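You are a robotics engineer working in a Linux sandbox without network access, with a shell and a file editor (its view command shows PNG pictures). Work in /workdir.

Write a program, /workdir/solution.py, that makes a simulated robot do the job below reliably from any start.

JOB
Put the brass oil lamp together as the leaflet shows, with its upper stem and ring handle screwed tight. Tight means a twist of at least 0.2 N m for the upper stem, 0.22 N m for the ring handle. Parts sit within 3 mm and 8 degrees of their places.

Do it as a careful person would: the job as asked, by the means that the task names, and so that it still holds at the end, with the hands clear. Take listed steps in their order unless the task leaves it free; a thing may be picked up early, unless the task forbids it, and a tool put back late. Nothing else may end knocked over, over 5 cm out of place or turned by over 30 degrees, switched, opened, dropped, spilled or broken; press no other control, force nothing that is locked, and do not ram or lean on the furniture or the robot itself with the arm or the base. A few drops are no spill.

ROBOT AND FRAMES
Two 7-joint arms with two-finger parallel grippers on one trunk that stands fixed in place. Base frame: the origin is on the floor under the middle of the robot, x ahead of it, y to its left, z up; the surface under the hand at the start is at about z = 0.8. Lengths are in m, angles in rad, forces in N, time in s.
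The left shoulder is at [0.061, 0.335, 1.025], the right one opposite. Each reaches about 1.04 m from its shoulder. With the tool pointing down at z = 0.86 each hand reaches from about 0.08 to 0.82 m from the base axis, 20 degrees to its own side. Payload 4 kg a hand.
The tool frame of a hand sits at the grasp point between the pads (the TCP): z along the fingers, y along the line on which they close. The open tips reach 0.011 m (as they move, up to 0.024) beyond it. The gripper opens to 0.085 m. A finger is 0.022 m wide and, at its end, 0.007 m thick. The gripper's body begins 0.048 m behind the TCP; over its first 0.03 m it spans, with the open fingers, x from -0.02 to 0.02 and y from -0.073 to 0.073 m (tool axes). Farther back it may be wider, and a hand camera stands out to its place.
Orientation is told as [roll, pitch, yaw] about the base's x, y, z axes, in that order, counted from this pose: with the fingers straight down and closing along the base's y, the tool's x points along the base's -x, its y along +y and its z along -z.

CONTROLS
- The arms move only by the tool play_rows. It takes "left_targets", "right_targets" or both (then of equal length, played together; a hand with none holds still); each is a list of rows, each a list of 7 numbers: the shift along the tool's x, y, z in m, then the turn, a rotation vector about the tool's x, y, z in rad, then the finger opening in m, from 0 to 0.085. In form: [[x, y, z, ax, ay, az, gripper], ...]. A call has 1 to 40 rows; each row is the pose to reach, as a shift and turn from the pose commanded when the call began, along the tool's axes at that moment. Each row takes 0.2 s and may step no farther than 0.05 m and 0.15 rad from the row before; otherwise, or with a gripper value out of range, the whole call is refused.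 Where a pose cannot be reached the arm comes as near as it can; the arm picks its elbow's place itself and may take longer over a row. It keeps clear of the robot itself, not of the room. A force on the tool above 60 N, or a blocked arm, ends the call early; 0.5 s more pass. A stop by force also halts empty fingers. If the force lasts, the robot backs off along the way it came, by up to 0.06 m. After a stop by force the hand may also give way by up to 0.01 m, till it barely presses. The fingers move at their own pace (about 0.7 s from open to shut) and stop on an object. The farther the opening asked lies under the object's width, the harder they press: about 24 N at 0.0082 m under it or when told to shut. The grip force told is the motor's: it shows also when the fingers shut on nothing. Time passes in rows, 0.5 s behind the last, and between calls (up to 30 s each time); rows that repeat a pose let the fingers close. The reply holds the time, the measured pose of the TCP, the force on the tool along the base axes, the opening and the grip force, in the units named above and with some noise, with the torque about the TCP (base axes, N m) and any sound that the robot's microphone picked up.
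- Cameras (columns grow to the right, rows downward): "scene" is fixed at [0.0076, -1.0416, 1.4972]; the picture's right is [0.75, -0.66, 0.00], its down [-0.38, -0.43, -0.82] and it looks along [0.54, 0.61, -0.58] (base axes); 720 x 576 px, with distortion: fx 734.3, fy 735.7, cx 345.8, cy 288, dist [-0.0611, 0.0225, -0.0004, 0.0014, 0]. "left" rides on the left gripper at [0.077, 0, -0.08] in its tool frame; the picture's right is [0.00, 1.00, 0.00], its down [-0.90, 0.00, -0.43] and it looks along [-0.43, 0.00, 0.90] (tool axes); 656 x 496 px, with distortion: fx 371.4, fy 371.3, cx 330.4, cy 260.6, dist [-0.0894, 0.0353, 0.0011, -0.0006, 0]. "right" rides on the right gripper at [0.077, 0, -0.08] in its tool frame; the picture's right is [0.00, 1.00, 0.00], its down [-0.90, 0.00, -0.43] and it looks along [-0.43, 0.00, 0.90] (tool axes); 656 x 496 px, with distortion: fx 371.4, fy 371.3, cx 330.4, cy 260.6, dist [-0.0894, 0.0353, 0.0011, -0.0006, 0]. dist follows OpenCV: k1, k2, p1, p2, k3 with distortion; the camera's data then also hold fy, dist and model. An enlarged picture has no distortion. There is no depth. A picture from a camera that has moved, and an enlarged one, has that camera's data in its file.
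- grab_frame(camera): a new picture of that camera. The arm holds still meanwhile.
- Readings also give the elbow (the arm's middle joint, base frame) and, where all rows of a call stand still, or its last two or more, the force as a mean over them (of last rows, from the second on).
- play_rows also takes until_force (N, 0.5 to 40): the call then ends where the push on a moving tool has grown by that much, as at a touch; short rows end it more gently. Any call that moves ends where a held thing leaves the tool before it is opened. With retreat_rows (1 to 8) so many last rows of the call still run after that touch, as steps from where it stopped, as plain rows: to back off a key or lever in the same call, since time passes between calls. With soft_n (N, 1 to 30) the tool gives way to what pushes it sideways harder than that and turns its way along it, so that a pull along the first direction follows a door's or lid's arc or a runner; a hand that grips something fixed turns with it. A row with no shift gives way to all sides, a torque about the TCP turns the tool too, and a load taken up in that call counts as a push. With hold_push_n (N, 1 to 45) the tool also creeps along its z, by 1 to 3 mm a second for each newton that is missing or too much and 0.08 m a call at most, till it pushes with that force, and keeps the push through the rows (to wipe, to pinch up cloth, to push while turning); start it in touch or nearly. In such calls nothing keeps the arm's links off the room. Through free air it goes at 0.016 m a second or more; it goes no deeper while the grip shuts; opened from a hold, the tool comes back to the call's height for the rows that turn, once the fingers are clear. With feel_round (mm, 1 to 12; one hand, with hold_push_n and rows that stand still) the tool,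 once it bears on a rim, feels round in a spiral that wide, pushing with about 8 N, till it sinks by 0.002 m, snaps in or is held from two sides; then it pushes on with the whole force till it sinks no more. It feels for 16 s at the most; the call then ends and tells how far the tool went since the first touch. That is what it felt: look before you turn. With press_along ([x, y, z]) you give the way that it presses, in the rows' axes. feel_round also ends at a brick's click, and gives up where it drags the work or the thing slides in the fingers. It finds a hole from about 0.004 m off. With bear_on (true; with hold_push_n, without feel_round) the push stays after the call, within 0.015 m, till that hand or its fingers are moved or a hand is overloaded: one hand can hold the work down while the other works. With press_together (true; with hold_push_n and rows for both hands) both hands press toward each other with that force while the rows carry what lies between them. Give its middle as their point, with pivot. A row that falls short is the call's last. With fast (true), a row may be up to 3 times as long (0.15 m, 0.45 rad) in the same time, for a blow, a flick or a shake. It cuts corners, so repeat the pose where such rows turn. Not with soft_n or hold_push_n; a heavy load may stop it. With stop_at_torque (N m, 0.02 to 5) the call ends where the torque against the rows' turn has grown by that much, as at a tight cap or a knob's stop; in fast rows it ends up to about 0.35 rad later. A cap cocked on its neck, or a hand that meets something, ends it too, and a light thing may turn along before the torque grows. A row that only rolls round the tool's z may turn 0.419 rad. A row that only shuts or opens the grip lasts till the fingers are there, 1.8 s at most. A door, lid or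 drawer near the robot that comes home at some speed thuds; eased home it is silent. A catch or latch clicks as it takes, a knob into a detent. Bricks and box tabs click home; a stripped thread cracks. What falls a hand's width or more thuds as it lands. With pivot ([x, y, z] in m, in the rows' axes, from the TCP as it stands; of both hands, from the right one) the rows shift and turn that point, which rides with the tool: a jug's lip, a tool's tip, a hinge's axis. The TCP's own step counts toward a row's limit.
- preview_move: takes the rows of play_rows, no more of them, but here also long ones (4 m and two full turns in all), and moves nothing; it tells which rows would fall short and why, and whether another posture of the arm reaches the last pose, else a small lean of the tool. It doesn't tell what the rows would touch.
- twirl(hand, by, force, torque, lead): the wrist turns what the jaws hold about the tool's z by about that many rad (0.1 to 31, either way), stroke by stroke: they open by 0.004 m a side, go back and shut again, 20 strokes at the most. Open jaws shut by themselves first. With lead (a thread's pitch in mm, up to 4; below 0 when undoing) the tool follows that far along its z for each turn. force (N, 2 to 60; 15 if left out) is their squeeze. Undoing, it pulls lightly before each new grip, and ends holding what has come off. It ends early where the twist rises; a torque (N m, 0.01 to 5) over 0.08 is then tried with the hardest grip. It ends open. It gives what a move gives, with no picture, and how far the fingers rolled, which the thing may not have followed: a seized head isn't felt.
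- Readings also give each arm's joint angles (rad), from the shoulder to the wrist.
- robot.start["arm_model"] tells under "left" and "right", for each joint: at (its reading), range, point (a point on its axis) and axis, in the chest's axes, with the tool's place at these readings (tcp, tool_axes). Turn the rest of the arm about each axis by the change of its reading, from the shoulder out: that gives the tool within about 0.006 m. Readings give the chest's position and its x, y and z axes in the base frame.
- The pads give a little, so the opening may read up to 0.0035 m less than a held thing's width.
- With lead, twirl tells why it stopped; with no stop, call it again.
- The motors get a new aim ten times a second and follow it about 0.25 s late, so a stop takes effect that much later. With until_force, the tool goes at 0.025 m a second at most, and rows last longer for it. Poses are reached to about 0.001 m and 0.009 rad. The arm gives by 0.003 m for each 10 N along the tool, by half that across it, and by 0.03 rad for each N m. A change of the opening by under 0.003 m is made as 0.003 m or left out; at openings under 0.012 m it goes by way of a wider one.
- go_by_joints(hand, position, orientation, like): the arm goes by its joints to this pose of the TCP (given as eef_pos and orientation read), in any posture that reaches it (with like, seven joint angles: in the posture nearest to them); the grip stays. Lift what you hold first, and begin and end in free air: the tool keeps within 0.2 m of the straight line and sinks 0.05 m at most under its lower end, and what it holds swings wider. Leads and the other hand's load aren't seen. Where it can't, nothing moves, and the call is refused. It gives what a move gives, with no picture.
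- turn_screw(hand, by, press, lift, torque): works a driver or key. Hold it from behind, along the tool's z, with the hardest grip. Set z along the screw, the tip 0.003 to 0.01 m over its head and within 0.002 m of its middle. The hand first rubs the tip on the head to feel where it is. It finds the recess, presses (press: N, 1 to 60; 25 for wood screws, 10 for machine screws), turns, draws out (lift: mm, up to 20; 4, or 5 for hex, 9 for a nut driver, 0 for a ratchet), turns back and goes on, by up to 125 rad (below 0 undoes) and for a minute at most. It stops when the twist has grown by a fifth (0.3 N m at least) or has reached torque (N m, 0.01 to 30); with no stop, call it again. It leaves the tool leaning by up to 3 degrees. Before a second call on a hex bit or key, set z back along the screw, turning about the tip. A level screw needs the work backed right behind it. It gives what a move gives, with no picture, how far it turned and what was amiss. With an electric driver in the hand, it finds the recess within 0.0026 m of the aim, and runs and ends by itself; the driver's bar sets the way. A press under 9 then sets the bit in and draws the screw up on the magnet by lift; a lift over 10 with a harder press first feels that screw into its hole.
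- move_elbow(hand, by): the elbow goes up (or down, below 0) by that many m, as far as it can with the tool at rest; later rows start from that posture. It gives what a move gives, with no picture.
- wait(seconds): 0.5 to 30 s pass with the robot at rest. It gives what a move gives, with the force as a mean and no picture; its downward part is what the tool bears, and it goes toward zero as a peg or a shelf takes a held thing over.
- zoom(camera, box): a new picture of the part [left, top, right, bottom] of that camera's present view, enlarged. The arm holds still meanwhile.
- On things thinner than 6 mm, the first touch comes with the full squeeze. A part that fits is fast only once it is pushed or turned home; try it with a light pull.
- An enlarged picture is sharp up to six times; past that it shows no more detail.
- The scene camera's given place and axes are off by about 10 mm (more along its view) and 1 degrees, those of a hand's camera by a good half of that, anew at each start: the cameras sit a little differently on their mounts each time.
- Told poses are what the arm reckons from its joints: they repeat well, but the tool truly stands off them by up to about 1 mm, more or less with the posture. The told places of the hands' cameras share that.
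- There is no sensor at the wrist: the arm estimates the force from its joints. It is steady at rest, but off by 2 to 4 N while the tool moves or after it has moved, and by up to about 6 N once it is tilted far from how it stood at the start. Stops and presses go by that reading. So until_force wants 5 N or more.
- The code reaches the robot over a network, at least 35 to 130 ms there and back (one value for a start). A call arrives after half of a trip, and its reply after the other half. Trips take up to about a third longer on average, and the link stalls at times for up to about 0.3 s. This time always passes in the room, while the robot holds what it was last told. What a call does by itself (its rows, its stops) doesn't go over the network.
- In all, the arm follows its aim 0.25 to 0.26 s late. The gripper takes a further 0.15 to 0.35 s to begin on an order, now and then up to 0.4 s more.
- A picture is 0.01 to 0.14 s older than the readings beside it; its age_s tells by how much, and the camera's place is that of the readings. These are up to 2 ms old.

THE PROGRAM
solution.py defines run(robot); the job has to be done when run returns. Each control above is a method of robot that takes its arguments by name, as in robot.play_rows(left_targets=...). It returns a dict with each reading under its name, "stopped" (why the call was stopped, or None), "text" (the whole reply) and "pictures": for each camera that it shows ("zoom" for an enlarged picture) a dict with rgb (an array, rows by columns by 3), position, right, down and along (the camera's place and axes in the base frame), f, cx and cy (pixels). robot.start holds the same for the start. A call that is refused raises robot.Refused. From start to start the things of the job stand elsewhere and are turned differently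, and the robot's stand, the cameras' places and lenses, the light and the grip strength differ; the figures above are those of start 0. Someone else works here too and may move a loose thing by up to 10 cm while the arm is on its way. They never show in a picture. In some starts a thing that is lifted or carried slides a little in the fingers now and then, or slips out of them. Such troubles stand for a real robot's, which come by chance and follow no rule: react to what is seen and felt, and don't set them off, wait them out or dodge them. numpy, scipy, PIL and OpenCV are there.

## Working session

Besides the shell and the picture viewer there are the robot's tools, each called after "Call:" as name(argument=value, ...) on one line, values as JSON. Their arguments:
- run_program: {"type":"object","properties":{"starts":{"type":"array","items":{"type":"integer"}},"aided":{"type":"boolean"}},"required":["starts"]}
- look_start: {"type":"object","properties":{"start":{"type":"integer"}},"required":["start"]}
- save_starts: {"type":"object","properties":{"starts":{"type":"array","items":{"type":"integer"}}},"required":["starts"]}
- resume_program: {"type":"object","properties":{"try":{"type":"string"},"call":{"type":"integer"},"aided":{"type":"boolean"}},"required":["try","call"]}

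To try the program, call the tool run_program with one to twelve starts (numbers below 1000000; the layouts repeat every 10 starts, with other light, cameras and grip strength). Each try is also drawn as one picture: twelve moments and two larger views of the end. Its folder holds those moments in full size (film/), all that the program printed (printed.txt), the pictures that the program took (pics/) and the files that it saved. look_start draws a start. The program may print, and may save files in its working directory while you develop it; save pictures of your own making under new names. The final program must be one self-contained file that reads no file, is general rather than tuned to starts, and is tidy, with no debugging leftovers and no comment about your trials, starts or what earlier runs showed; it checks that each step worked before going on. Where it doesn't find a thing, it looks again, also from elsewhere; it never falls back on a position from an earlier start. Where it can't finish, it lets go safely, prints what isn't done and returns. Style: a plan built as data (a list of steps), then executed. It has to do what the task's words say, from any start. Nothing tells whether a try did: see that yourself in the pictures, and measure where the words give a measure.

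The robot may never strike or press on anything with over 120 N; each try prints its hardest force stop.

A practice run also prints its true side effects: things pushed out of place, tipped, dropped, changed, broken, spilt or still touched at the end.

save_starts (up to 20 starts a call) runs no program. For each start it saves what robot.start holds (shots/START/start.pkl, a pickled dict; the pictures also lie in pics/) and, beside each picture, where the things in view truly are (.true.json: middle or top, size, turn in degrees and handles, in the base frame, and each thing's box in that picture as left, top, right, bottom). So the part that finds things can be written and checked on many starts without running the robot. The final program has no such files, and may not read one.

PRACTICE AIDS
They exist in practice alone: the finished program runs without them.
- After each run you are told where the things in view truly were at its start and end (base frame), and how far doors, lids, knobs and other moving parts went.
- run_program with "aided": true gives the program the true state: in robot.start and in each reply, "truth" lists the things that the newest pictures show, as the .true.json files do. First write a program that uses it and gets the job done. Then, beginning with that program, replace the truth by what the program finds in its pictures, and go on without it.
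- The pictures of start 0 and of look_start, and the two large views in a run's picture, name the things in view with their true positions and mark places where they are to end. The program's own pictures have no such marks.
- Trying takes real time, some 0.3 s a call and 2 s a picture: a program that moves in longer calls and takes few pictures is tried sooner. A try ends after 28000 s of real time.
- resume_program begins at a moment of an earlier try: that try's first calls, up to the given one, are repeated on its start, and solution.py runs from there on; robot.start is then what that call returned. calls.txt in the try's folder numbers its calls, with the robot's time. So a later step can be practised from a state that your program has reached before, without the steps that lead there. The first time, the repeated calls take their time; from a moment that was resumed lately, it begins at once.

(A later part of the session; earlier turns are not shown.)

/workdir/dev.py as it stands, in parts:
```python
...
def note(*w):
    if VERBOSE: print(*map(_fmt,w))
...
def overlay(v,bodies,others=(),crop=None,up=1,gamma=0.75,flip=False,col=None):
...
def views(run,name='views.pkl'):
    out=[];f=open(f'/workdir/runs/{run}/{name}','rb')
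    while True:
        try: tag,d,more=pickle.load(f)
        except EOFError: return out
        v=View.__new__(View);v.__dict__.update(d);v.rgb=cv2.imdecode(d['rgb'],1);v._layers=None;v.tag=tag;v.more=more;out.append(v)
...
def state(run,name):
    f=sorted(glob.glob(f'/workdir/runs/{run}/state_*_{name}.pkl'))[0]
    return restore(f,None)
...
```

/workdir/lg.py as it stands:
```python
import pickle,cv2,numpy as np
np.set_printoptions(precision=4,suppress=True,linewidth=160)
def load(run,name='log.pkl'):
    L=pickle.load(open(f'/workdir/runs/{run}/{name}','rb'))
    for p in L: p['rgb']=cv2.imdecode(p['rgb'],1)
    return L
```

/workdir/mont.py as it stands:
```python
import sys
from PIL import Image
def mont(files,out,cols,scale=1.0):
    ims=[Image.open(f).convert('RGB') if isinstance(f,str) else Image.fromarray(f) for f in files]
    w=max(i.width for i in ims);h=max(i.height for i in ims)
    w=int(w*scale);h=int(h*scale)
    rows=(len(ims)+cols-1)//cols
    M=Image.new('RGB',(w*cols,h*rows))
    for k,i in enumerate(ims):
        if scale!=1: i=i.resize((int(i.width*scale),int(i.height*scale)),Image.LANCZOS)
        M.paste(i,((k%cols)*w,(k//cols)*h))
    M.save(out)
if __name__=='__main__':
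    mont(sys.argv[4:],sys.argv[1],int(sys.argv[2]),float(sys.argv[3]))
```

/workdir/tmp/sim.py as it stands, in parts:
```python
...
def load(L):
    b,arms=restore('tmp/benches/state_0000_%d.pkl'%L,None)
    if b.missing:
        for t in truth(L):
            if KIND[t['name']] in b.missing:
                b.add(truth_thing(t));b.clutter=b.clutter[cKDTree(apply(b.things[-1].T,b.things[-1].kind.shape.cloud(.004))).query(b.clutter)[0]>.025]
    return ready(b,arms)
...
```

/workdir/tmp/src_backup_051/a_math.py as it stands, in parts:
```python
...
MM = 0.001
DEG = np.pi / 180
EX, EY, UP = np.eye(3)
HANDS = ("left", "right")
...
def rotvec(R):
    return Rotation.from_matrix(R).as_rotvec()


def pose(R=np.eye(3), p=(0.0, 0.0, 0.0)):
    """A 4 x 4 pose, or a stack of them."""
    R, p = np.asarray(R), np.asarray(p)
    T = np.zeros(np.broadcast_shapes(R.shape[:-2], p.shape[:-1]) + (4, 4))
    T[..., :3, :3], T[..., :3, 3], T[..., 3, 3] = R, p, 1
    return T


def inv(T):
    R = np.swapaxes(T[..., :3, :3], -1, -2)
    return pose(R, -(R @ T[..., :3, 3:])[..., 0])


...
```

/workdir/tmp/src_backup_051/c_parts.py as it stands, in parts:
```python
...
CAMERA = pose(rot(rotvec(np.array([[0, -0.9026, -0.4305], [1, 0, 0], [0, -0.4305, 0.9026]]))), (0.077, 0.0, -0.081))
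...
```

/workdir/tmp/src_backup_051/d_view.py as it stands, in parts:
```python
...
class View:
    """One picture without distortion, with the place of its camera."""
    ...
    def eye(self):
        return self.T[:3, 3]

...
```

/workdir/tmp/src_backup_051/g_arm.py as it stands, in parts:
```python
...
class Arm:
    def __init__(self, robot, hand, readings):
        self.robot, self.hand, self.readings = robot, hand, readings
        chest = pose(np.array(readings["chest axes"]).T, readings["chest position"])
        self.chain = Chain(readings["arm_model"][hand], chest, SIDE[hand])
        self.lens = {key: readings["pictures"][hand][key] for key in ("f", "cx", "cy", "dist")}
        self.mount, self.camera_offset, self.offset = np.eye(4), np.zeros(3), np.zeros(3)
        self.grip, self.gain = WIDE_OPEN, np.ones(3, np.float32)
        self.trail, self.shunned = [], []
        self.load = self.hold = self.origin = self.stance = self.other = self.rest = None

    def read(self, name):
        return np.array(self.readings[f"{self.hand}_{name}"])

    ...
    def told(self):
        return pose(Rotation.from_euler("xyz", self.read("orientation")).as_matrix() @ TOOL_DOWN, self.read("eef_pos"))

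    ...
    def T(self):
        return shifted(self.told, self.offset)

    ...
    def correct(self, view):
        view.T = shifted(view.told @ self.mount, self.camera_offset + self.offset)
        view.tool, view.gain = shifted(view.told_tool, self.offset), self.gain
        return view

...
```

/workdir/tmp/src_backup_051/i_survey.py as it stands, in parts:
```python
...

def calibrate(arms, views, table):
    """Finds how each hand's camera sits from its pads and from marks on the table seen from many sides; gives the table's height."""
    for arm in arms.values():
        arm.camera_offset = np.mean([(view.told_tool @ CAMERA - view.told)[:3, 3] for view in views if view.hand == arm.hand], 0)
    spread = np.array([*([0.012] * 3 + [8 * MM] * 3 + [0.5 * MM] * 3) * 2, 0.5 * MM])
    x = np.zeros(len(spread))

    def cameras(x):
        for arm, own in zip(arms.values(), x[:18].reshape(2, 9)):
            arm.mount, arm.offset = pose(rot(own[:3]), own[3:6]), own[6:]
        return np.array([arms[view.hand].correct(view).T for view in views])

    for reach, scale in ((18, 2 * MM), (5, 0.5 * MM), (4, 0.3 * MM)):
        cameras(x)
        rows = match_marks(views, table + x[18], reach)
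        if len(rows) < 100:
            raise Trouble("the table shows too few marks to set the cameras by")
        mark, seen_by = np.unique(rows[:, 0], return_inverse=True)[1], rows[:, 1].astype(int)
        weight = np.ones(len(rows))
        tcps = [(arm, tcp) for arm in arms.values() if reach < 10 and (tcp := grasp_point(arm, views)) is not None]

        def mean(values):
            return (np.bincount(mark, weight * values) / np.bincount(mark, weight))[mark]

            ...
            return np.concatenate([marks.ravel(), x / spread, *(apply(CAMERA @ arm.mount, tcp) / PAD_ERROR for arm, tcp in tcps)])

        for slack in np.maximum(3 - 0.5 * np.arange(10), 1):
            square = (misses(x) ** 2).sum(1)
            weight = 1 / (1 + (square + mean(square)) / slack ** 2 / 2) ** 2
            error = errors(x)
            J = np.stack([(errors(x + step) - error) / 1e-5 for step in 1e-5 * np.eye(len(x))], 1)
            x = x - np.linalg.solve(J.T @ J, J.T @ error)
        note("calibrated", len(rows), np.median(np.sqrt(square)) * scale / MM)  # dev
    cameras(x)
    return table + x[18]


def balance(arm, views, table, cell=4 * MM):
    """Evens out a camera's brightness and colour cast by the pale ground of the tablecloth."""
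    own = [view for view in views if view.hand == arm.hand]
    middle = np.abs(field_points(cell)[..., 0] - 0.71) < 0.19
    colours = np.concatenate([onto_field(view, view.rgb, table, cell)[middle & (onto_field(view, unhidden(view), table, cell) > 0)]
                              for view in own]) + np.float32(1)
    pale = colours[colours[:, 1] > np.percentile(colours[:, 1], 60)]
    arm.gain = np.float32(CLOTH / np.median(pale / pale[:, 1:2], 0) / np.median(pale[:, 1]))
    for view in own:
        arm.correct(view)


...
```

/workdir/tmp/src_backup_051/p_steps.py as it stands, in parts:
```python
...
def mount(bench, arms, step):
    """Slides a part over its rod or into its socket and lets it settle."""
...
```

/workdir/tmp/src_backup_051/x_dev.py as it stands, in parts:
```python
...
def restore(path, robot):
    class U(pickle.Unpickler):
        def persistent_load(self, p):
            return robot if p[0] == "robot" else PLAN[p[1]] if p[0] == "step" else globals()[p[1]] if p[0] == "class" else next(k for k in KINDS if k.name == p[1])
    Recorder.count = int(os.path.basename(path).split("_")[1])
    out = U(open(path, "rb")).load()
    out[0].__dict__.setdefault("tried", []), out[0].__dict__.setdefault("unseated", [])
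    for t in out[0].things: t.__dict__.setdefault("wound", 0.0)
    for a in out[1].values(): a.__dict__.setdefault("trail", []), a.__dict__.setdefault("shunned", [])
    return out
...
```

View /workdir/tmp/o.png

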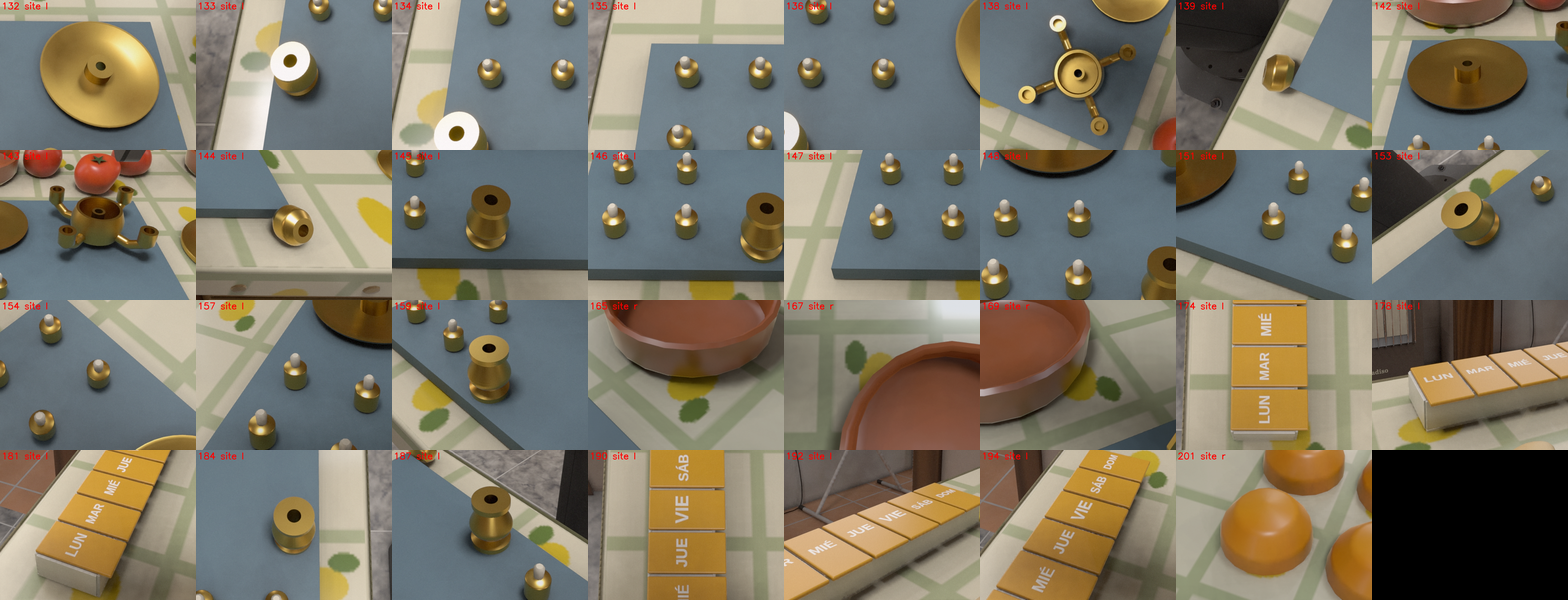

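```bash
cd /workdir; for r in runs/04[89]_start* runs/05[01]_start*; do echo -n "${r#runs/} "; grep -E '^# [0-9]+ cpu[0-9]+ (pads|calibrated)' $r/log.txt | cut -d' ' -f4- | sed 's/calibrated/c/; s/pads //; s/  */ /g' | tr '\n' '|' ; echo; done | cut -c1-210
```

```text
048_start60 
048_start61 
048_start62 
048_start63 
048_start64 
048_start65 
048_start66 
048_start67 
048_start68 
048_start69 
049_start70 c 1789 0.52|left 0.78 [-0.93 0.05 -0.29]|right 0.81 [ 0.05 0.67 -0.88]|c 1540 0.42|left 0.78 [-0.03 0. 0.01]|right 0.81 [ 0.03 0.01 -0.05]|c 1533 0.38|
049_start71 c 1484 0.49|left 0.83 [-1.04 0.65 0.4 ]|right 0.78 [-0.31 1.09 0.56]|c 1184 0.37|left 0.84 [-0. 0.01 0.03]|right 0.78 [-0. 0.02 0. ]|c 1168 0.35|
049_start72 c 1543 0.52|left 0.75 [ 0.41 -0.14 0.18]|right 0.72 [0.33 0.55 0.7 ]|c 1304 0.29|left 0.75 [ 0. -0. -0.02]|right 0.72 [-0. 0. -0.]|c 1255 0.28|
049_start73 c 1635 0.55|left 0.81 [ 0.78 -0.42 0.25]|right 0.80 [0.02 0.75 0.14]|c 1484 0.38|left 0.81 [ 0.02 -0. -0.01]|right 0.80 [-0.01 0.01 -0.02]|c 1451 0.33|
049_start74 c 1686 0.58|left 0.75 [-1.46 0.84 0.01]|right 0.67 [-0.06 0.63 0.22]|c 1351 0.40|left 0.75 [0. 0.02 0.01]|right 0.67 [ 0.01 0.01 -0.02]|c 1334 0.38|
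049_start75 c 1665 0.48|left 0.78 [ 0.32 -0.13 0.37]|right 0.76 [0.19 0.14 0.29]|c 1464 0.34|left 0.78 [ 0.01 0. -0.01]|right 0.76 [ 0. 0. -0.02]|c 1457 0.32|
049_start76 c 1415 0.55|left 0.76 [-0.01 0.5 -0.17]|right 0.80 [1.36 0.34 0.21]|c 1169 0.39|left 0.76 [ 0. 0.01 -0.04]|right 0.80 [-0.01 0. -0.04]|c 1125 0.36|
049_start77 c 1459 0.88|left 0.74 [-0.38 -0.43 0.03]|right 0.72 [-0.07 1.18 1.28]|c 1192 0.61|left 0.74 [-0.02 -0.01 -0.01]|right 0.72 [-0.01 0.02 0.02]|c 1097 0.55|
049_start78 c 1410 0.48|left 0.76 [-0.33 0.13 0.4 ]|right 0.72 [0.25 0.34 0.08]|c 1178 0.32|left 0.77 [-0.02 0. 0.01]|right 0.72 [-0. 0.01 -0.02]|c 1128 0.29|
049_start79 c 1483 0.49|left 0.81 [0.68 0.07 0.05]|right 0.78 [ 0.42 0.39 -0.2 ]|c 1398 0.34|left 0.81 [ 0.02 0.01 -0.03]|right 0.78 [ 0.01 0.01 -0.03]|c 1366 0.31|
050_start80 c 1794 0.63|left 0.78 [ 1.84 -0.64 0.11]|right 0.78 [1.1 0.54 1. ]|c 1592 0.46|left 0.77 [-0. -0.03 -0.05]|right 0.78 [-0. 0.01 0.01]|c 1516 0.43|
050_start81 c 1636 0.61|left 0.72 [-1.44 -0.52 0.1 ]|right 0.76 [-0.79 0.61 0.24]|c 1292 0.44|left 0.73 [ 0. -0.01 0.06]|right 0.77 [-0.02 0.01 0.02]|c 1232 0.41|
050_start82 c 1590 0.85|left 0.76 [-0.71 0.33 0.73]|right 0.73 [ 0.03 -0.58 1.03]|c 1274 0.64|left 0.76 [-0.01 0.02 0.01]|right 0.73 [-0.01 -0.02 0.01]|c 1219 0.63|
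050_start83 c 1717 0.48|left 0.75 [-0.17 -0.2 0.32]|right 0.80 [0.52 0.63 0.19]|c 1485 0.35|left 0.75 [-0.02 -0.01 0.01]|right 0.80 [ 0.03 0.01 -0.01]|c 1453 0.33|
050_start84 c 1497 0.67|left 0.74 [0.06 0.63 0.5 ]|right 0.71 [0.16 0.95 2.03]|c 1307 0.44|left 0.74 [ 0.02 0.01 -0.02]|right 0.71 [-0. 0.01 0.04]|c 1268 0.42|
050_start85 c 1816 0.57|left 0.71 [-1.18 -0.15 1.09]|right 0.69 [-0.1 0.99 0.31]|c 1544 0.37|left 0.72 [-0.01 0.01 0.05]|right 0.69 [-0.02 0.02 -0.02]|c 1500 0.37|
050_start86 c 1304 0.57|left 0.80 [-0.9 -0.02 0.02]|right 0.79 [ 0.05 0.83 -0.24]|c 1115 0.40|left 0.80 [-0.02 -0. 0.01]|right 0.79 [ 0. 0.02 -0.01]|c 1111 0.38|
050_start87 c 1441 0.53|left 0.84 [-0.89 0.44 0.09]|right 0.72 [0.01 0.84 0.56]|c 1162 0.32|left 0.84 [0.01 0. 0.01]|right 0.72 [ 0. 0.01 -0.01]|c 1132 0.30|
050_start88 c 1329 0.66|left 0.83 [-1.95 0.2 0.42]|right 0.75 [ 0.35 -0.24 0.32]|c 1165 0.51|left 0.83 [0.02 0. 0.04]|right 0.75 [ 0. 0. -0.01]|c 1143 0.47|
050_start89 c 1758 0.48|left 0.77 [ 0.69 -0.29 0.11]|right 0.72 [ 0.39 1.05 -0.28]|c 1591 0.36|left 0.77 [ 0.03 -0.01 -0.04]|right 0.72 [ 0.01 0.01 -0.05]|c 1509 0.33|
051_start90 c 1720 0.75|left 0.66 [ 4.3 -0.39 -0.12]|right 0.76 [0.72 0.4 0.2 ]|c 1592 0.41|left 0.68 [-0.09 0. 0.01]|right 0.76 [ 0.03 0. -0.01]|c 1354 0.36|
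051_start91 c 1522 0.60|left 0.79 [ 0.11 0.12 -0.52]|right 0.74 [0.51 1.15 0.17]|c 1231 0.42|left 0.79 [-0. 0. -0.04]|right 0.74 [ 0.01 0.02 -0.01]|c 1222 0.39|
051_start92 c 1514 0.48|left 0.82 [-1.68 -0.15 -0.18]|right 0.73 [-0.15 0.22 -0.17]|c 1276 0.33|left 0.83 [-0. -0. 0.04]|right 0.73 [ 0.01 0.01 -0.02]|c 1247 0.30|
051_start93 c 1783 0.50|left 0.83 [-0.5 0.06 0.04]|right 0.74 [0.57 0.88 0.11]|c 1473 0.35|left 0.83 [-0.03 0. 0. ]|right 0.75 [ 0.01 0.01 -0.01]|c 1419 0.33|
051_start94 c 1572 0.71|left 0.79 [-0.53 -0.31 -0.13]|right 0.69 [1.39 0.76 0.64]|c 1290 0.47|left 0.79 [-0. -0.01 -0.02]|right 0.69 [-0.04 -0.01 0.03]|c 1235 0.46|
051_start95 c 1505 0.42|left 0.75 [-0.05 -0.08 0.25]|right 0.73 [-0.07 0.68 0.04]|c 1505 0.28|left 0.75 [-0.01 -0. -0.02]|right 0.73 [ 0.03 0.01 -0.05]|c 1414 0.26|
051_start96 c 1446 0.91|left 0.78 [ 1.26 1.26 -0.1 ]|right 0.70 [ 0.7 0.95 -0.91]|c 1168 0.78|left 0.79 [-0.03 0.05 0.02]|right 0.70 [-0. 0.01 -0.02]|c 1078 0.82|
051_start97 c 1391 0.83|left 0.84 [-0.23 -1.21 0.6 ]|right 0.72 [ 0.61 -0.49 0.52]|c 1207 0.63|left 0.84 [-0. -0.03 0.02]|right 0.72 [-0.02 -0.02 -0.01]|c 1158 0.60|
051_start98 c 1475 0.66|left 0.79 [0.02 0.63 0.19]|right 0.69 [-0.76 0.51 0.53]|c 1223 0.49|left 0.80 [-0.01 0.01 -0.03]|right 0.69 [-0.01 0.01 0.01]|c 1189 0.48|
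051_start99 c 1743 0.39|left 0.85 [-0.74 0.24 -0.01]|right 0.76 [-0.84 0.65 0.16]|c 1563 0.30|left 0.85 [-0.04 0.01 0.01]|right 0.76 [-0.02 0.01 0. ]|c 1499 0.27|
```

```bash
cd /workdir; cat > tmp/t80.py <<'EOF'
from dev import *
import dev
run=sys.argv[1]
b,arms=state(run,'survey')[:2]
V=[v for v in views(run) if v.tag=='survey'][::2]
ims=[]
_fit=dev.fit
def spyfit(guesses,vs,*a,**k):
    before=guesses[0].T.copy()
    r=_fit(guesses,vs,*a,**k)
    v=vs[0]
    if v.hand==sys.argv[2]:
        im=overlay(v,[(guesses[0].shape,before)],up=3,gamma=0.45,col=(0,255,0))
        im2=overlay(v,[(guesses[0].shape,guesses[0].T)],up=3,gamma=0.45,col=(255,0,255))
        ims.append(np.r_[im[700:1300],im2[700:1300]])
    return r
dev.fit=spyfit
for a in arms.values(): a.gain=np.ones(3,np.float32); print(a.hand, a.mount[:3,3]/MM, rotvec(a.mount[:3,:3])/DEG, a.offset/MM)
print(calibrate(arms,V,0.8))
cv2.imwrite('tmp/o.png',ims[0][...,::-1])
EOF
python3 -m tmp.t80 051_start90 left
```

```text
left [ -1.6906   2.9002 -13.1079] [ 0.5987  0.2246 -0.2006] [-0.1428 -0.0568  0.0394]
right [-1.4225 -3.1061  7.6189] [-0.3543 -0.1184  0.1685] [ 0.1428  0.0568 -0.4138]
calibrated 1720 0.75
pads left 0.66 [ 4.3034 -0.3884 -0.1235]
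pads right 0.76 [0.7231 0.4037 0.204 ]
calibrated 1592 0.41
pads left 0.68 [-0.0909  0.0037  0.0072]
pads right 0.76 [ 0.0313  0.0022 -0.0135]
calibrated 1354 0.36
0.8003743858158906
```

View /workdir/tmp/o.png

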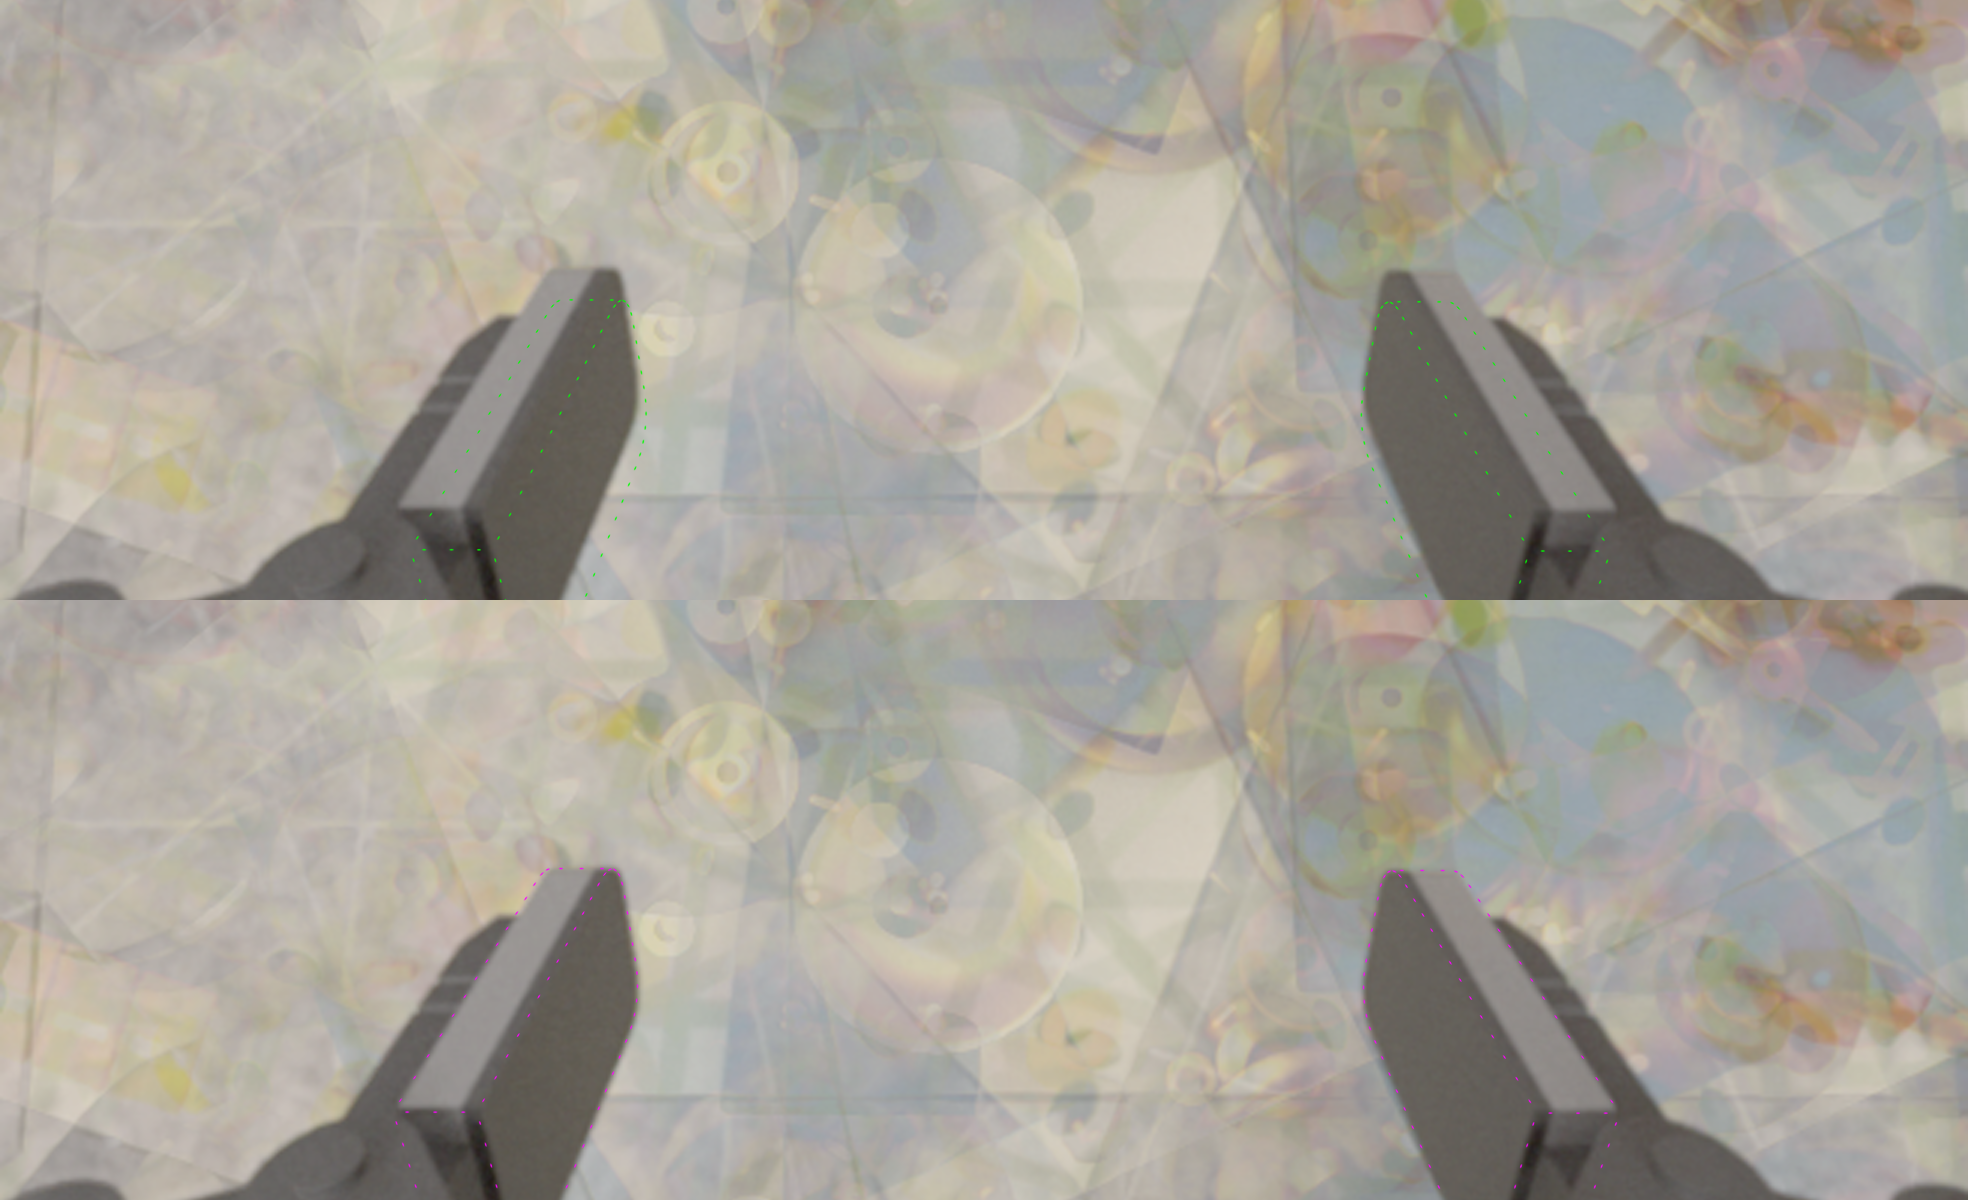

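```bash
cd /workdir; cat > tmp/t81.py <<'EOF'
from dev import *
import dev, inspect
src=open('/workdir/src/i_survey.py').read()
a=src.index('def calibrate'); z=src.index('def balance')
code=src[a:z]
def variant(rounds):
    c=code.replace("((18, 2 * MM), (5, 0.5 * MM), (4, 0.3 * MM))",rounds)
    c=c.replace('''note("calibrated", len(rows), np.median(np.sqrt(square)) * scale / MM)''','''note("calibrated", np.bincount(seen_by), np.median(np.sqrt(square)) * scale / MM, x[:3]/DEG, x[3:6]/MM, x[9:12]/DEG, x[12:15]/MM, x[18]/MM)''')
    exec(c,dev.__dict__); return dev.calibrate
run=sys.argv[1]
b,arms=state(run,'survey')[:2]
V=[v for v in views(run) if v.tag=='survey'][::2]
np.set_printoptions(precision=2)
for a in arms.values(): a.gain=np.ones(3,np.float32)
for r in sys.argv[2:]:
    print(r); variant(r)(arms,V,0.8)
EOF
python3 -m tmp.t81 051_start90 "((18, 2 * MM), (5, 0.5 * MM), (4, 0.3 * MM))" "((18, 2 * MM), (9, 2*MM),(9,1*MM), (5, 0.5 * MM), (4, 0.3 * MM), (4, 0.3 * MM))"
```

```text
((18, 2 * MM), (5, 0.5 * MM), (4, 0.3 * MM))
calibrated [ 99 114 138 116 125  72 171  84  79 101 125 105  99  64 153  75] 0.75 [ 0.03  0.29 -0.19] [ -2.19  -2.07 -14.68] [-0.42 -0.16  0.14] [-0.96 -3.91  7.55] 0.42
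pads left 0.66 [ 4.3  -0.39 -0.12]
pads right 0.76 [0.72 0.4  0.2 ]
calibrated [ 82  93 131 105 111  66 156  77  67 110 130  94  92  51 163  64] 0.41 [ 0.61  0.22 -0.2 ] [ -1.68   2.98 -13.05] [-0.35 -0.13  0.17] [-1.41 -3.08  7.6 ] 0.42
pads left 0.68 [-0.09  0.    0.01]
pads right 0.76 [ 0.03  0.   -0.01]
calibrated [ 74  77 111 101 106  63  21  64  63  98 122  95  87  53 156  63] 0.36 [ 0.6   0.22 -0.2 ] [ -1.69   2.9  -13.11] [-0.35 -0.12  0.17] [-1.42 -3.11  7.62] 0.37
((18, 2 * MM), (9, 2*MM),(9,1*MM), (5, 0.5 * MM), (4, 0.3 * MM), (4, 0.3 * MM))
calibrated [ 99 114 138 116 125  72 171  84  79 101 125 105  99  64 153  75] 0.75 [ 0.03  0.29 -0.19] [ -2.19  -2.07 -14.68] [-0.42 -0.16  0.14] [-0.96 -3.91  7.55] 0.42
pads left 0.66 [ 4.3  -0.39 -0.12]
pads right 0.76 [0.72 0.4  0.2 ]
calibrated [ 87 100 134 109 126  73 179  80  67 110 131 106  96  60 173  73] 0.59 [ 0.57  0.24 -0.16] [ -1.69   2.87 -13.03] [-0.34 -0.12  0.16] [-1.43 -3.04  7.62] 0.46
pads left 0.68 [-0.06  0.01  0.03]
pads right 0.76 [-0.01  0.01 -0.01]
calibrated [ 84 105 130 107 123  68 171  72  65 106 129 100  95  55 168  66] 0.48 [ 0.61  0.24 -0.2 ] [ -1.71   2.91 -13.1 ] [-0.34 -0.13  0.16] [-1.41 -3.07  7.62] 0.45
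pads left 0.68 [-0.01 -0.   -0.01]
pads right 0.76 [ 0.02 -0.    0.  ]
calibrated [ 75  85 114 100 113  63 115  63  69 105 123  94  88  52 159  65] 0.41 [ 0.6   0.23 -0.2 ] [ -1.69   2.9  -13.11] [-0.35 -0.12  0.17] [-1.41 -3.1   7.61] 0.41
pads left 0.68 [-0.   -0.   -0.02]
pads right 0.76 [ 0.04  0.   -0.  ]
calibrated [ 72  74 110 100 106  61  21  65  62  96 121  90  86  53 154  62] 0.35 [ 0.6   0.22 -0.2 ] [ -1.69   2.9  -13.11] [-0.36 -0.12  0.17] [-1.42 -3.11  7.62] 0.37
pads left 0.68 [-0.01 -0.   -0.02]
pads right 0.76 [0.04 0.   0.01]
calibrated [ 77  76 111  98 106  64  18  65  63  98 121  89  86  51 153  61] 0.35 [ 0.6   0.22 -0.2 ] [ -1.69   2.91 -13.11] [-0.35 -0.12  0.17] [-1.43 -3.11  7.62] 0.38
```

```bash
cd /workdir; cat > tmp/t82.py <<'EOF'
from dev import *
np.set_printoptions(precision=2)
def first_views(run,n=32):
    out=[];f=open(f'/workdir/runs/{run}/views.pkl','rb')
    for _ in range(n):
        tag,d,more=pickle.load(f)
        if tag=='survey': out.append(d)
    return out
for run in sorted(os.path.basename(r) for r in glob.glob('runs/05[01]_start*')):
    V=first_views(run); s=run
    b,arms=state(run,'survey')[:2]
    for h in HANDS:
        D=np.array([inv(v['told_tool']@CAMERA)@v['told'] for v in V if v['hand']==h])
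        B=np.array([(v['told_tool']@CAMERA-v['told'])[:3,3] for v in V if v['hand']==h])
        s+=f" | {h[0]} base {B.mean(0)/MM} sd {B.std(0).max()/MM:.2f} rot {np.abs(rotvec(D[:,:3,:3])).max()/DEG:.2f} m {(arms[h].mount[:3,3]/MM).round(1)}"
    print(s)
EOF
python3 -m tmp.t82
```

```text
050_start80 | l base [-1.62 -1.07  0.14] sd 0.25 rot 0.25 m [ 5.2 -0.4 -2.9] | r base [ 0.5   0.44 -0.38] sd 0.39 rot 0.16 m [-0.4  2.9  0.3]
050_start81 | l base [-1.56 -1.18  0.12] sd 0.49 rot 0.19 m [-7.5  1.5 -9.7] | r base [ 0.49  0.51 -0.46] sd 0.40 rot 0.19 m [-4.4 -6.2  0.5]
050_start82 | l base [1.07 0.86 0.12] sd 0.32 rot 0.09 m [ 2.   3.8 -0.3] | r base [-1.5  -0.4  -0.41] sd 0.41 rot 0.09 m [-4.1  5.9 -0.9]
050_start83 | l base [-0.41 -1.4   0.33] sd 0.41 rot 0.16 m [ 2.   2.2 -5.1] | r base [-0.33  0.87 -0.22] sd 0.39 rot 0.27 m [ 0.4 -4.5  1.4]
050_start84 | l base [0.21 1.85 0.03] sd 0.37 rot 0.15 m [-1.6  1.1 -7.4] | r base [-1.06 -1.09 -0.71] sd 0.39 rot 0.15 m [-1.1 -0.2 -5.2]
050_start85 | l base [-1.89  0.62  0.04] sd 0.25 rot 0.07 m [ 5.1  6.6 -4. ] | r base [ 0.   -0.6  -0.44] sd 0.49 rot 0.08 m [-0.9  6.7 -2.5]
050_start86 | l base [ 0.77 -0.36  0.33] sd 0.34 rot 0.18 m [ 4.7 -2.9 -3.3] | r base [-1.14  0.36 -0.08] sd 0.31 rot 0.11 m [ 5.4  5.6 11.4]
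050_start87 | l base [-1.53 -1.4   0.18] sd 0.38 rot 0.13 m [ 0.9 -2.6  9.9] | r base [ 0.41  0.58 -0.26] sd 0.47 rot 0.14 m [-4.9  5.6  0.8]
050_start88 | l base [-0.71  1.87 -0.05] sd 0.34 rot 0.16 m [-1.2 -1.7  6.3] | r base [-0.41 -1.28 -0.67] sd 0.39 rot 0.16 m [ 0.   1.  12.5]
050_start89 | l base [-0.65  1.66  0.2 ] sd 0.30 rot 0.16 m [ 5.6  1.3 -1.9] | r base [-0.51 -1.02 -0.47] sd 0.39 rot 0.15 m [-1.9 -0.3 -0. ]
051_start90 | l base [-1.49 -1.46  6.84] sd 1.37 rot 0.14 m [ -1.7   2.9 -13.1] | r base [-0.01  0.9  -0.34] sd 0.27 rot 0.13 m [-1.4 -3.1  7.6]
051_start91 | l base [0.93 1.   0.16] sd 0.40 rot 0.11 m [3.4 2.8 2.4] | r base [-1.29 -0.38 -0.34] sd 0.35 rot 0.10 m [-2.2  0.3 -0.2]
051_start92 | l base [-2.16  0.59 -0.11] sd 0.40 rot 0.14 m [-3.8 -4.6  2.7] | r base [ 0.61 -0.75 -0.59] sd 0.37 rot 0.23 m [-1.5 -2.4  0.8]
051_start93 | l base [ 1.15 -0.79 -0.04] sd 0.37 rot 0.12 m [-1.9 -5.   3.5] | r base [-1.41  0.67 -0.38] sd 0.28 rot 0.13 m [-3.5  1.5  1.1]
051_start94 | l base [-1.76 -0.18  0.27] sd 0.28 rot 0.17 m [-0.7 -0.8  1.8] | r base [ 0.49 -0.31  0.05] sd 0.37 rot 0.22 m [ 1.7  0.4 -1.8]
051_start95 | l base [-1.68 -0.31  0.36] sd 0.33 rot 0.21 m [-1.3 -0.2 -4.3] | r base [ 0.46  0.02 -0.14] sd 0.43 rot 0.22 m [-0.6 -2.1 10.2]
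051_start96 | l base [-1.22 -1.02  0.24] sd 0.32 rot 0.17 m [ 5.  -0.6 16.3] | r base [ 0.38  0.57 -0.1 ] sd 0.42 rot 0.18 m [ 0.2 -0.3 -2.1]
051_start97 | l base [-1.76 -0.84  0.09] sd 0.24 rot 0.11 m [ 0.3 -2.3  7.4] | r base [ 0.54  0.27 -0.32] sd 0.36 rot 0.12 m [ 2.   0.  -7.8]
051_start98 | l base [-1.24 -1.32  0.13] sd 0.32 rot 0.12 m [-0.9 -3.3  7.9] | r base [ 0.3   0.76 -0.34] sd 0.27 rot 0.09 m [-0.2  4.3 -2. ]
051_start99 | l base [ 1.07  0.95 -0.02] sd 0.36 rot 0.11 m [ 3.  -2.3  6.7] | r base [-1.43 -0.34 -0.35] sd 0.33 rot 0.11 m [-3.3 -4.7  0.8]
```

Call:
save_starts(starts=[90])

```text
shots/90: start.pkl, pics/000_scene.true.json, pics/000_right.true.json, pics/000_left.true.json
```

```bash
cd /workdir; cat > tmp/t83.py <<'EOF'
from dev import *
np.set_printoptions(precision=2)
S=pickle.load(open('shots/90/start.pkl','rb'))
print([k for k in S]); print({k:(v if k!='rgb' else 0) for k,v in S['pictures']['left'].items()}); print(S['text'][:1500])
from tmp.t82h import first_views
for run in ('051_start90','051_start96','051_start91'):
  V=first_views(run)
  for h in HANDS:
    W=[v for v in V if v['hand']==h]
    B=np.array([(v['told_tool']@CAMERA-v['told'])[:3,3] for v in W]); A=np.concatenate([np.c_[np.eye(3),-v['told_tool'][:3,:3]] for v in W])
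    x=np.linalg.lstsq(A,B.ravel(),rcond=None)[0]
    print(run,h,x/MM,(A@x-B.ravel()).std()/MM)
EOF
sed -n '/^def first_views/,/return out/p' tmp/t82.py | sed '1i import pickle' > tmp/t82h.py; python3 -m tmp.t83
```

```text
['stopped', 'text', 'time', 'left_eef_pos', 'left_orientation', 'left_force', 'left_moment', 'left_finger_gap', 'left_finger_force', 'left_joint angles', 'left_elbow', 'right_eef_pos', 'right_orientation', 'right_force', 'right_moment', 'right_finger_gap', 'right_finger_force', 'right_joint angles', 'right_elbow', 'chest position', 'chest axes', 'pictures', 'arm_model']
{'position': array([0.38, 0.09, 1.2 ]), 'right': array([0., 1., 0.]), 'down': array([ 0.9 , -0.  ,  0.43]), 'along': array([ 0.43,  0.  , -0.9 ]), 'f': 371.4, 'cx': 330.4, 'cy': 260.6, 'fy': 371.3, 'dist': array([-0.09,  0.04,  0.  , -0.  ,  0.  ]), 'model': 'radial', 'age_s': 0.026, 'rgb': 0}
time: 0.0
left_eef_pos: [0.4518, 0.0871, 1.1218]
left_orientation: [0.0, -0.002, 0.0]
left_force: [0.0, 0.0, 0.0]
left_moment: [0.0, 0.0, 0.0]
left_finger_gap: 0.0852
left_finger_force: 0.0
left_joint angles: [0.326, 0.38, -0.367, 1.168, 0.134, 1.614, 2.478]
left_elbow: [0.2079, 0.2861, 1.4159]
right_eef_pos: [0.4085, -0.2108, 1.1383]
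right_orientation: [0.0, -0.002, 0.0]
right_force: [0.0, 0.0, 0.0]
right_moment: [0.0, 0.0, 0.0]
right_finger_gap: 0.0852
right_finger_force: 0.0
right_joint angles: [-0.511, 0.279, -1.131, 1.4, 0.251, 1.618, 2.548]
right_elbow: [0.151, -0.392, 1.431]
chest position: [-0.0002, -0.0001, 1.0249]
chest axes: [[1.0, -0.0004, 0.0], [0.0004, 1.0, 0.0], [0.0, 0.0, 1.0]]
051_start90 left [-0.3  -1.6  -0.73 -2.92  0.16  7.23] 0.27713106984003094
051_start90 right [ 0.36  0.89 -1.27 -0.11  0.03  1.05] 0.15951986110546254
051_start96 left [-0.88 -1.01 -0.96 -0.29 -0.03  1.25] 0.24646432432095616
051_start96 right [ 0.9   0.62 -1.56 -0.24 -0.06  1.59] 0.3054498224402015
051_start91 left [ 1.48  0.96 -1.2  -0.14  0.05  1.53] 0.2409309520002288
051_start91 right [-0.82 -0.35 -1.23  0.03 -0.02  1.08] 0.23187484785174253
```

```bash
cd /workdir; cat > tmp/t84.py <<'EOF'
from dev import *
np.set_printoptions(precision=2)
def allv(run):
    out=[];f=open(f'/workdir/runs/{run}/views.pkl','rb')
    while True:
        try: tag,d,more=pickle.load(f)
        except EOFError: return out
        out.append((tag,d['hand'],d['told'],d['told_tool']))
for run in ('051_start90','051_start96','051_start91','051_start92','051_start93','051_start97'):
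  V=allv(run)
  for h in HANDS:
    s=f'{run} {h[0]}'
    for tags in (None,('survey',)):
      W=[v for v in V if v[1]==h and (not tags or v[0] in tags)]
      W=list({tuple(v[3].round(3).ravel()):v for v in W}.values())
      B=np.array([(v[3]@CAMERA-v[2])[:3,3] for v in W]).ravel()
      A=np.concatenate([np.c_[np.eye(3),v[2][:3,2]] for v in W]); A=A if not tags else A[:,[0,1,3]]
      x=np.linalg.lstsq(A,B,rcond=None)[0]
      s+=f' | {len(W)} {x/MM} sd {(A@x-B).std()/MM:.2f}'
    print(s)
EOF
python3 -m tmp.t84
```

```text
051_start90 l | 135 [-0.59 -1.48 -0.37 -7.39] sd 0.33 | 16 [-0.73 -1.46 -7.03] sd 0.35
051_start90 r | 106 [ 0.1   0.94 -0.8  -0.5 ] sd 0.28 | 16 [-0.04  0.9   0.29] sd 0.26
051_start96 l | 91 [-1.04 -0.95 -0.41 -0.72] sd 0.28 | 16 [-1.19 -1.02 -0.29] sd 0.29
051_start96 r | 79 [ 0.52  0.49 -0.9  -0.8 ] sd 0.33 | 16 [0.38 0.57 0.04] sd 0.40
051_start91 l | 80 [ 1.17  1.03 -0.53 -0.75] sd 0.28 | 16 [ 0.95  1.   -0.21] sd 0.35
051_start91 r | 97 [-1.11 -0.44 -0.93 -0.69] sd 0.25 | 16 [-1.32 -0.38  0.3 ] sd 0.33
051_start92 l | 75 [-1.9   0.74 -0.7  -0.75] sd 0.29 | 16 [-2.17  0.59  0.06] sd 0.35
051_start92 r | 53 [ 0.8  -0.8  -1.16 -0.67] sd 0.28 | 16 [ 0.54 -0.75  0.56] sd 0.36
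051_start93 l | 82 [ 1.42 -0.53 -0.63 -0.72] sd 0.31 | 16 [ 1.15 -0.79 -0.01] sd 0.32
051_start93 r | 81 [-1.09  0.51 -1.17 -0.79] sd 0.33 | 16 [-1.45  0.67  0.36] sd 0.27
051_start97 l | 214 [-1.55 -0.76 -0.41 -0.68] sd 0.26 | 16 [-1.74 -0.84 -0.12] sd 0.23
051_start97 r | 202 [ 0.67  0.33 -0.92 -0.7 ] sd 0.29 | 16 [0.51 0.27 0.29] sd 0.31
```

```bash
cd /workdir; cat > tmp/e116.py <<'EOF'
from tmp.ed import *
sub('i_survey','''def calibrate(arms, views, table):''','''def told_shifts(views):
    """How a hand camera's told places stand off those that the tool's give: by a shift in the room, and by one along its view."""
    misses = np.ravel([(view.told_tool @ CAMERA - view.told)[:3, 3] for view in views])
    ways = np.concatenate([np.c_[np.eye(3), view.told[:3, 2]] for view in views])
    shifts = np.linalg.lstsq(np.r_[ways, [(0, 0, 0.7, 0)]], np.r_[misses, 0], rcond=None)[0]
    return shifts[:3], pose(p=shifts[3] * UP)


def calibrate(arms, views, table):''')
sub('i_survey','''        arm.camera_offset = np.mean([(view.told_tool @ CAMERA - view.told)[:3, 3] for view in views if view.hand == arm.hand], 0)
''','''        arm.camera_offset, arm.camera_slide = told_shifts([view for view in views if view.hand == arm.hand])
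''')
sub('g_arm','''        self.mount, self.camera_offset, self.offset = np.eye(4), np.zeros(3), np.zeros(3)
''','''        self.mount, self.camera_slide, self.camera_offset, self.offset = np.eye(4), np.eye(4), np.zeros(3), np.zeros(3)
''')
sub('g_arm','view.told @ self.mount,','view.told @ self.camera_slide @ self.mount,')
sub('x_dev','''a.__dict__.setdefault("trail", []),''','''a.__dict__.setdefault("camera_slide", np.eye(4)), a.__dict__.setdefault("trail", []),''')
EOF
python3 -m tmp.e116; cat > tmp/t85.py <<'EOF'
from dev import *
import dev
np.set_printoptions(precision=2)
def first_views(run,n=32):
    out=[];f=open(f'/workdir/runs/{run}/views.pkl','rb')
    for _ in range(n):
        tag,d,more=pickle.load(f)
        v=View.__new__(View);v.__dict__.update(d);v.rgb=cv2.imdecode(d['rgb'],1);out.append(v)
    return out
for run in sys.argv[1:]:
    b,arms=state(run,'survey')[:2]
    V=first_views(run)[::2]
    for a in arms.values(): a.gain=np.ones(3,np.float32)
    L=[]; dev.note=lambda *w: L.append(' '.join(map(dev._fmt,w)))
    t=calibrate(arms,V,0.8)
    print(run,'%.2f was %.2f'%(t/MM,b.table/MM),L[0],L[1],L[2],L[-1],[(a.camera_offset/MM,round(a.camera_slide[2,3]/MM,2),a.offset/MM) for a in arms.values()])
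EOF
python3 -m tmp.t85 051_start90 051_start91 051_start92 051_start93 051_start96 051_start97 050_start82 049_start77 | sed 's/array//g; s/np.float64//g'
```

```text
051_start90 800.47 was 800.37 calibrated 1686 0.55 pads left 0.68 [0.53 0.3  0.4 ] pads right 0.76 [0.62 0.44 0.42] calibrated 1528 0.33 [(([-0.62, -1.54, -0.39]), (-7.44), ([-0.41,  0.23, -0.15])), (([ 0.04,  0.87, -0.49]), (-0.17), ([ 0.41, -0.23, -0.32]))]
051_start91 800.04 was 800.12 calibrated 1526 0.59 pads left 0.79 [-0.14  0.12 -0.47] pads right 0.74 [0.4  1.06 0.24] calibrated 1222 0.37 [(([ 1.02,  0.85, -0.41]), (-0.57), ([-0.06, -0.09,  0.39])), (([-1.22, -0.4 , -0.56]), (-0.4), ([ 0.06,  0.09, -0.43]))]
051_start92 799.90 was 799.90 calibrated 1482 0.49 pads left 0.82 [-1.99 -0.09 -0.09] pads right 0.73 [-0.03  0.28 -0.18] calibrated 1248 0.31 [(([-2.1 ,  0.46, -0.51]), (-0.47), ([0.07, 0.09, 0.07])), (([ 0.55, -0.67, -0.52]), (0.19), ([-0.07, -0.09,  0.03]))]
051_start93 800.28 was 800.34 calibrated 1749 0.48 pads left 0.83 [-0.96  0.11  0.2 ] pads right 0.74 [0.42 0.81 0.21] calibrated 1448 0.34 [(([ 1.28, -0.76, -0.75]), (-0.76), ([-0.21, -0.18, -0.  ])), (([-1.35,  0.67, -0.62]), (-0.16), ([ 0.21,  0.18, -0.28]))]
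051_start96 799.95 was 799.97 calibrated 1451 0.88 pads left 0.78 [ 0.95  1.19 -0.01] pads right 0.70 [ 0.52  1.01 -0.85] calibrated 1068 0.81 [(([-1.21, -1.11, -0.34]), (-0.59), ([-0.33, -0.06, -0.04])), (([ 0.44,  0.57, -0.63]), (-0.58), ([0.33, 0.06, 0.09]))]
051_start97 800.30 was 800.31 calibrated 1354 0.81 pads left 0.84 [-0.54 -1.16  0.67] pads right 0.72 [ 0.45 -0.55  0.6 ] calibrated 1146 0.59 [(([-1.72, -0.87, -0.31]), (-0.49), ([ 0.58,  0.2 , -0.23])), (([ 0.56,  0.31, -0.5 ]), (-0.27), ([-0.58, -0.2 , -0.07]))]
050_start82 800.31 was 800.32 calibrated 1594 0.85 pads left 0.76 [-1.14  0.29  0.78] pads right 0.73 [-0.02 -0.56  1.09] calibrated 1224 0.62 [(([ 1.13,  0.87, -0.31]), (-0.51), ([ 0.39,  0.38, -0.  ])), (([-1.56, -0.3 , -0.54]), (-0.15), ([-0.39, -0.38, -0.31]))]
049_start77 800.41 was 800.42 calibrated 1522 0.87 pads left 0.74 [-0.5  -0.53  0.08] pads right 0.72 [-0.22  1.17  1.36] calibrated 1069 0.56 [(([ 0.05, -1.72, -0.33]), (-0.32), ([ 0.11,  0.2 , -0.02])), (([-0.38,  1.01, -0.75]), (-0.37), ([-0.11, -0.2 , -0.39]))]
```

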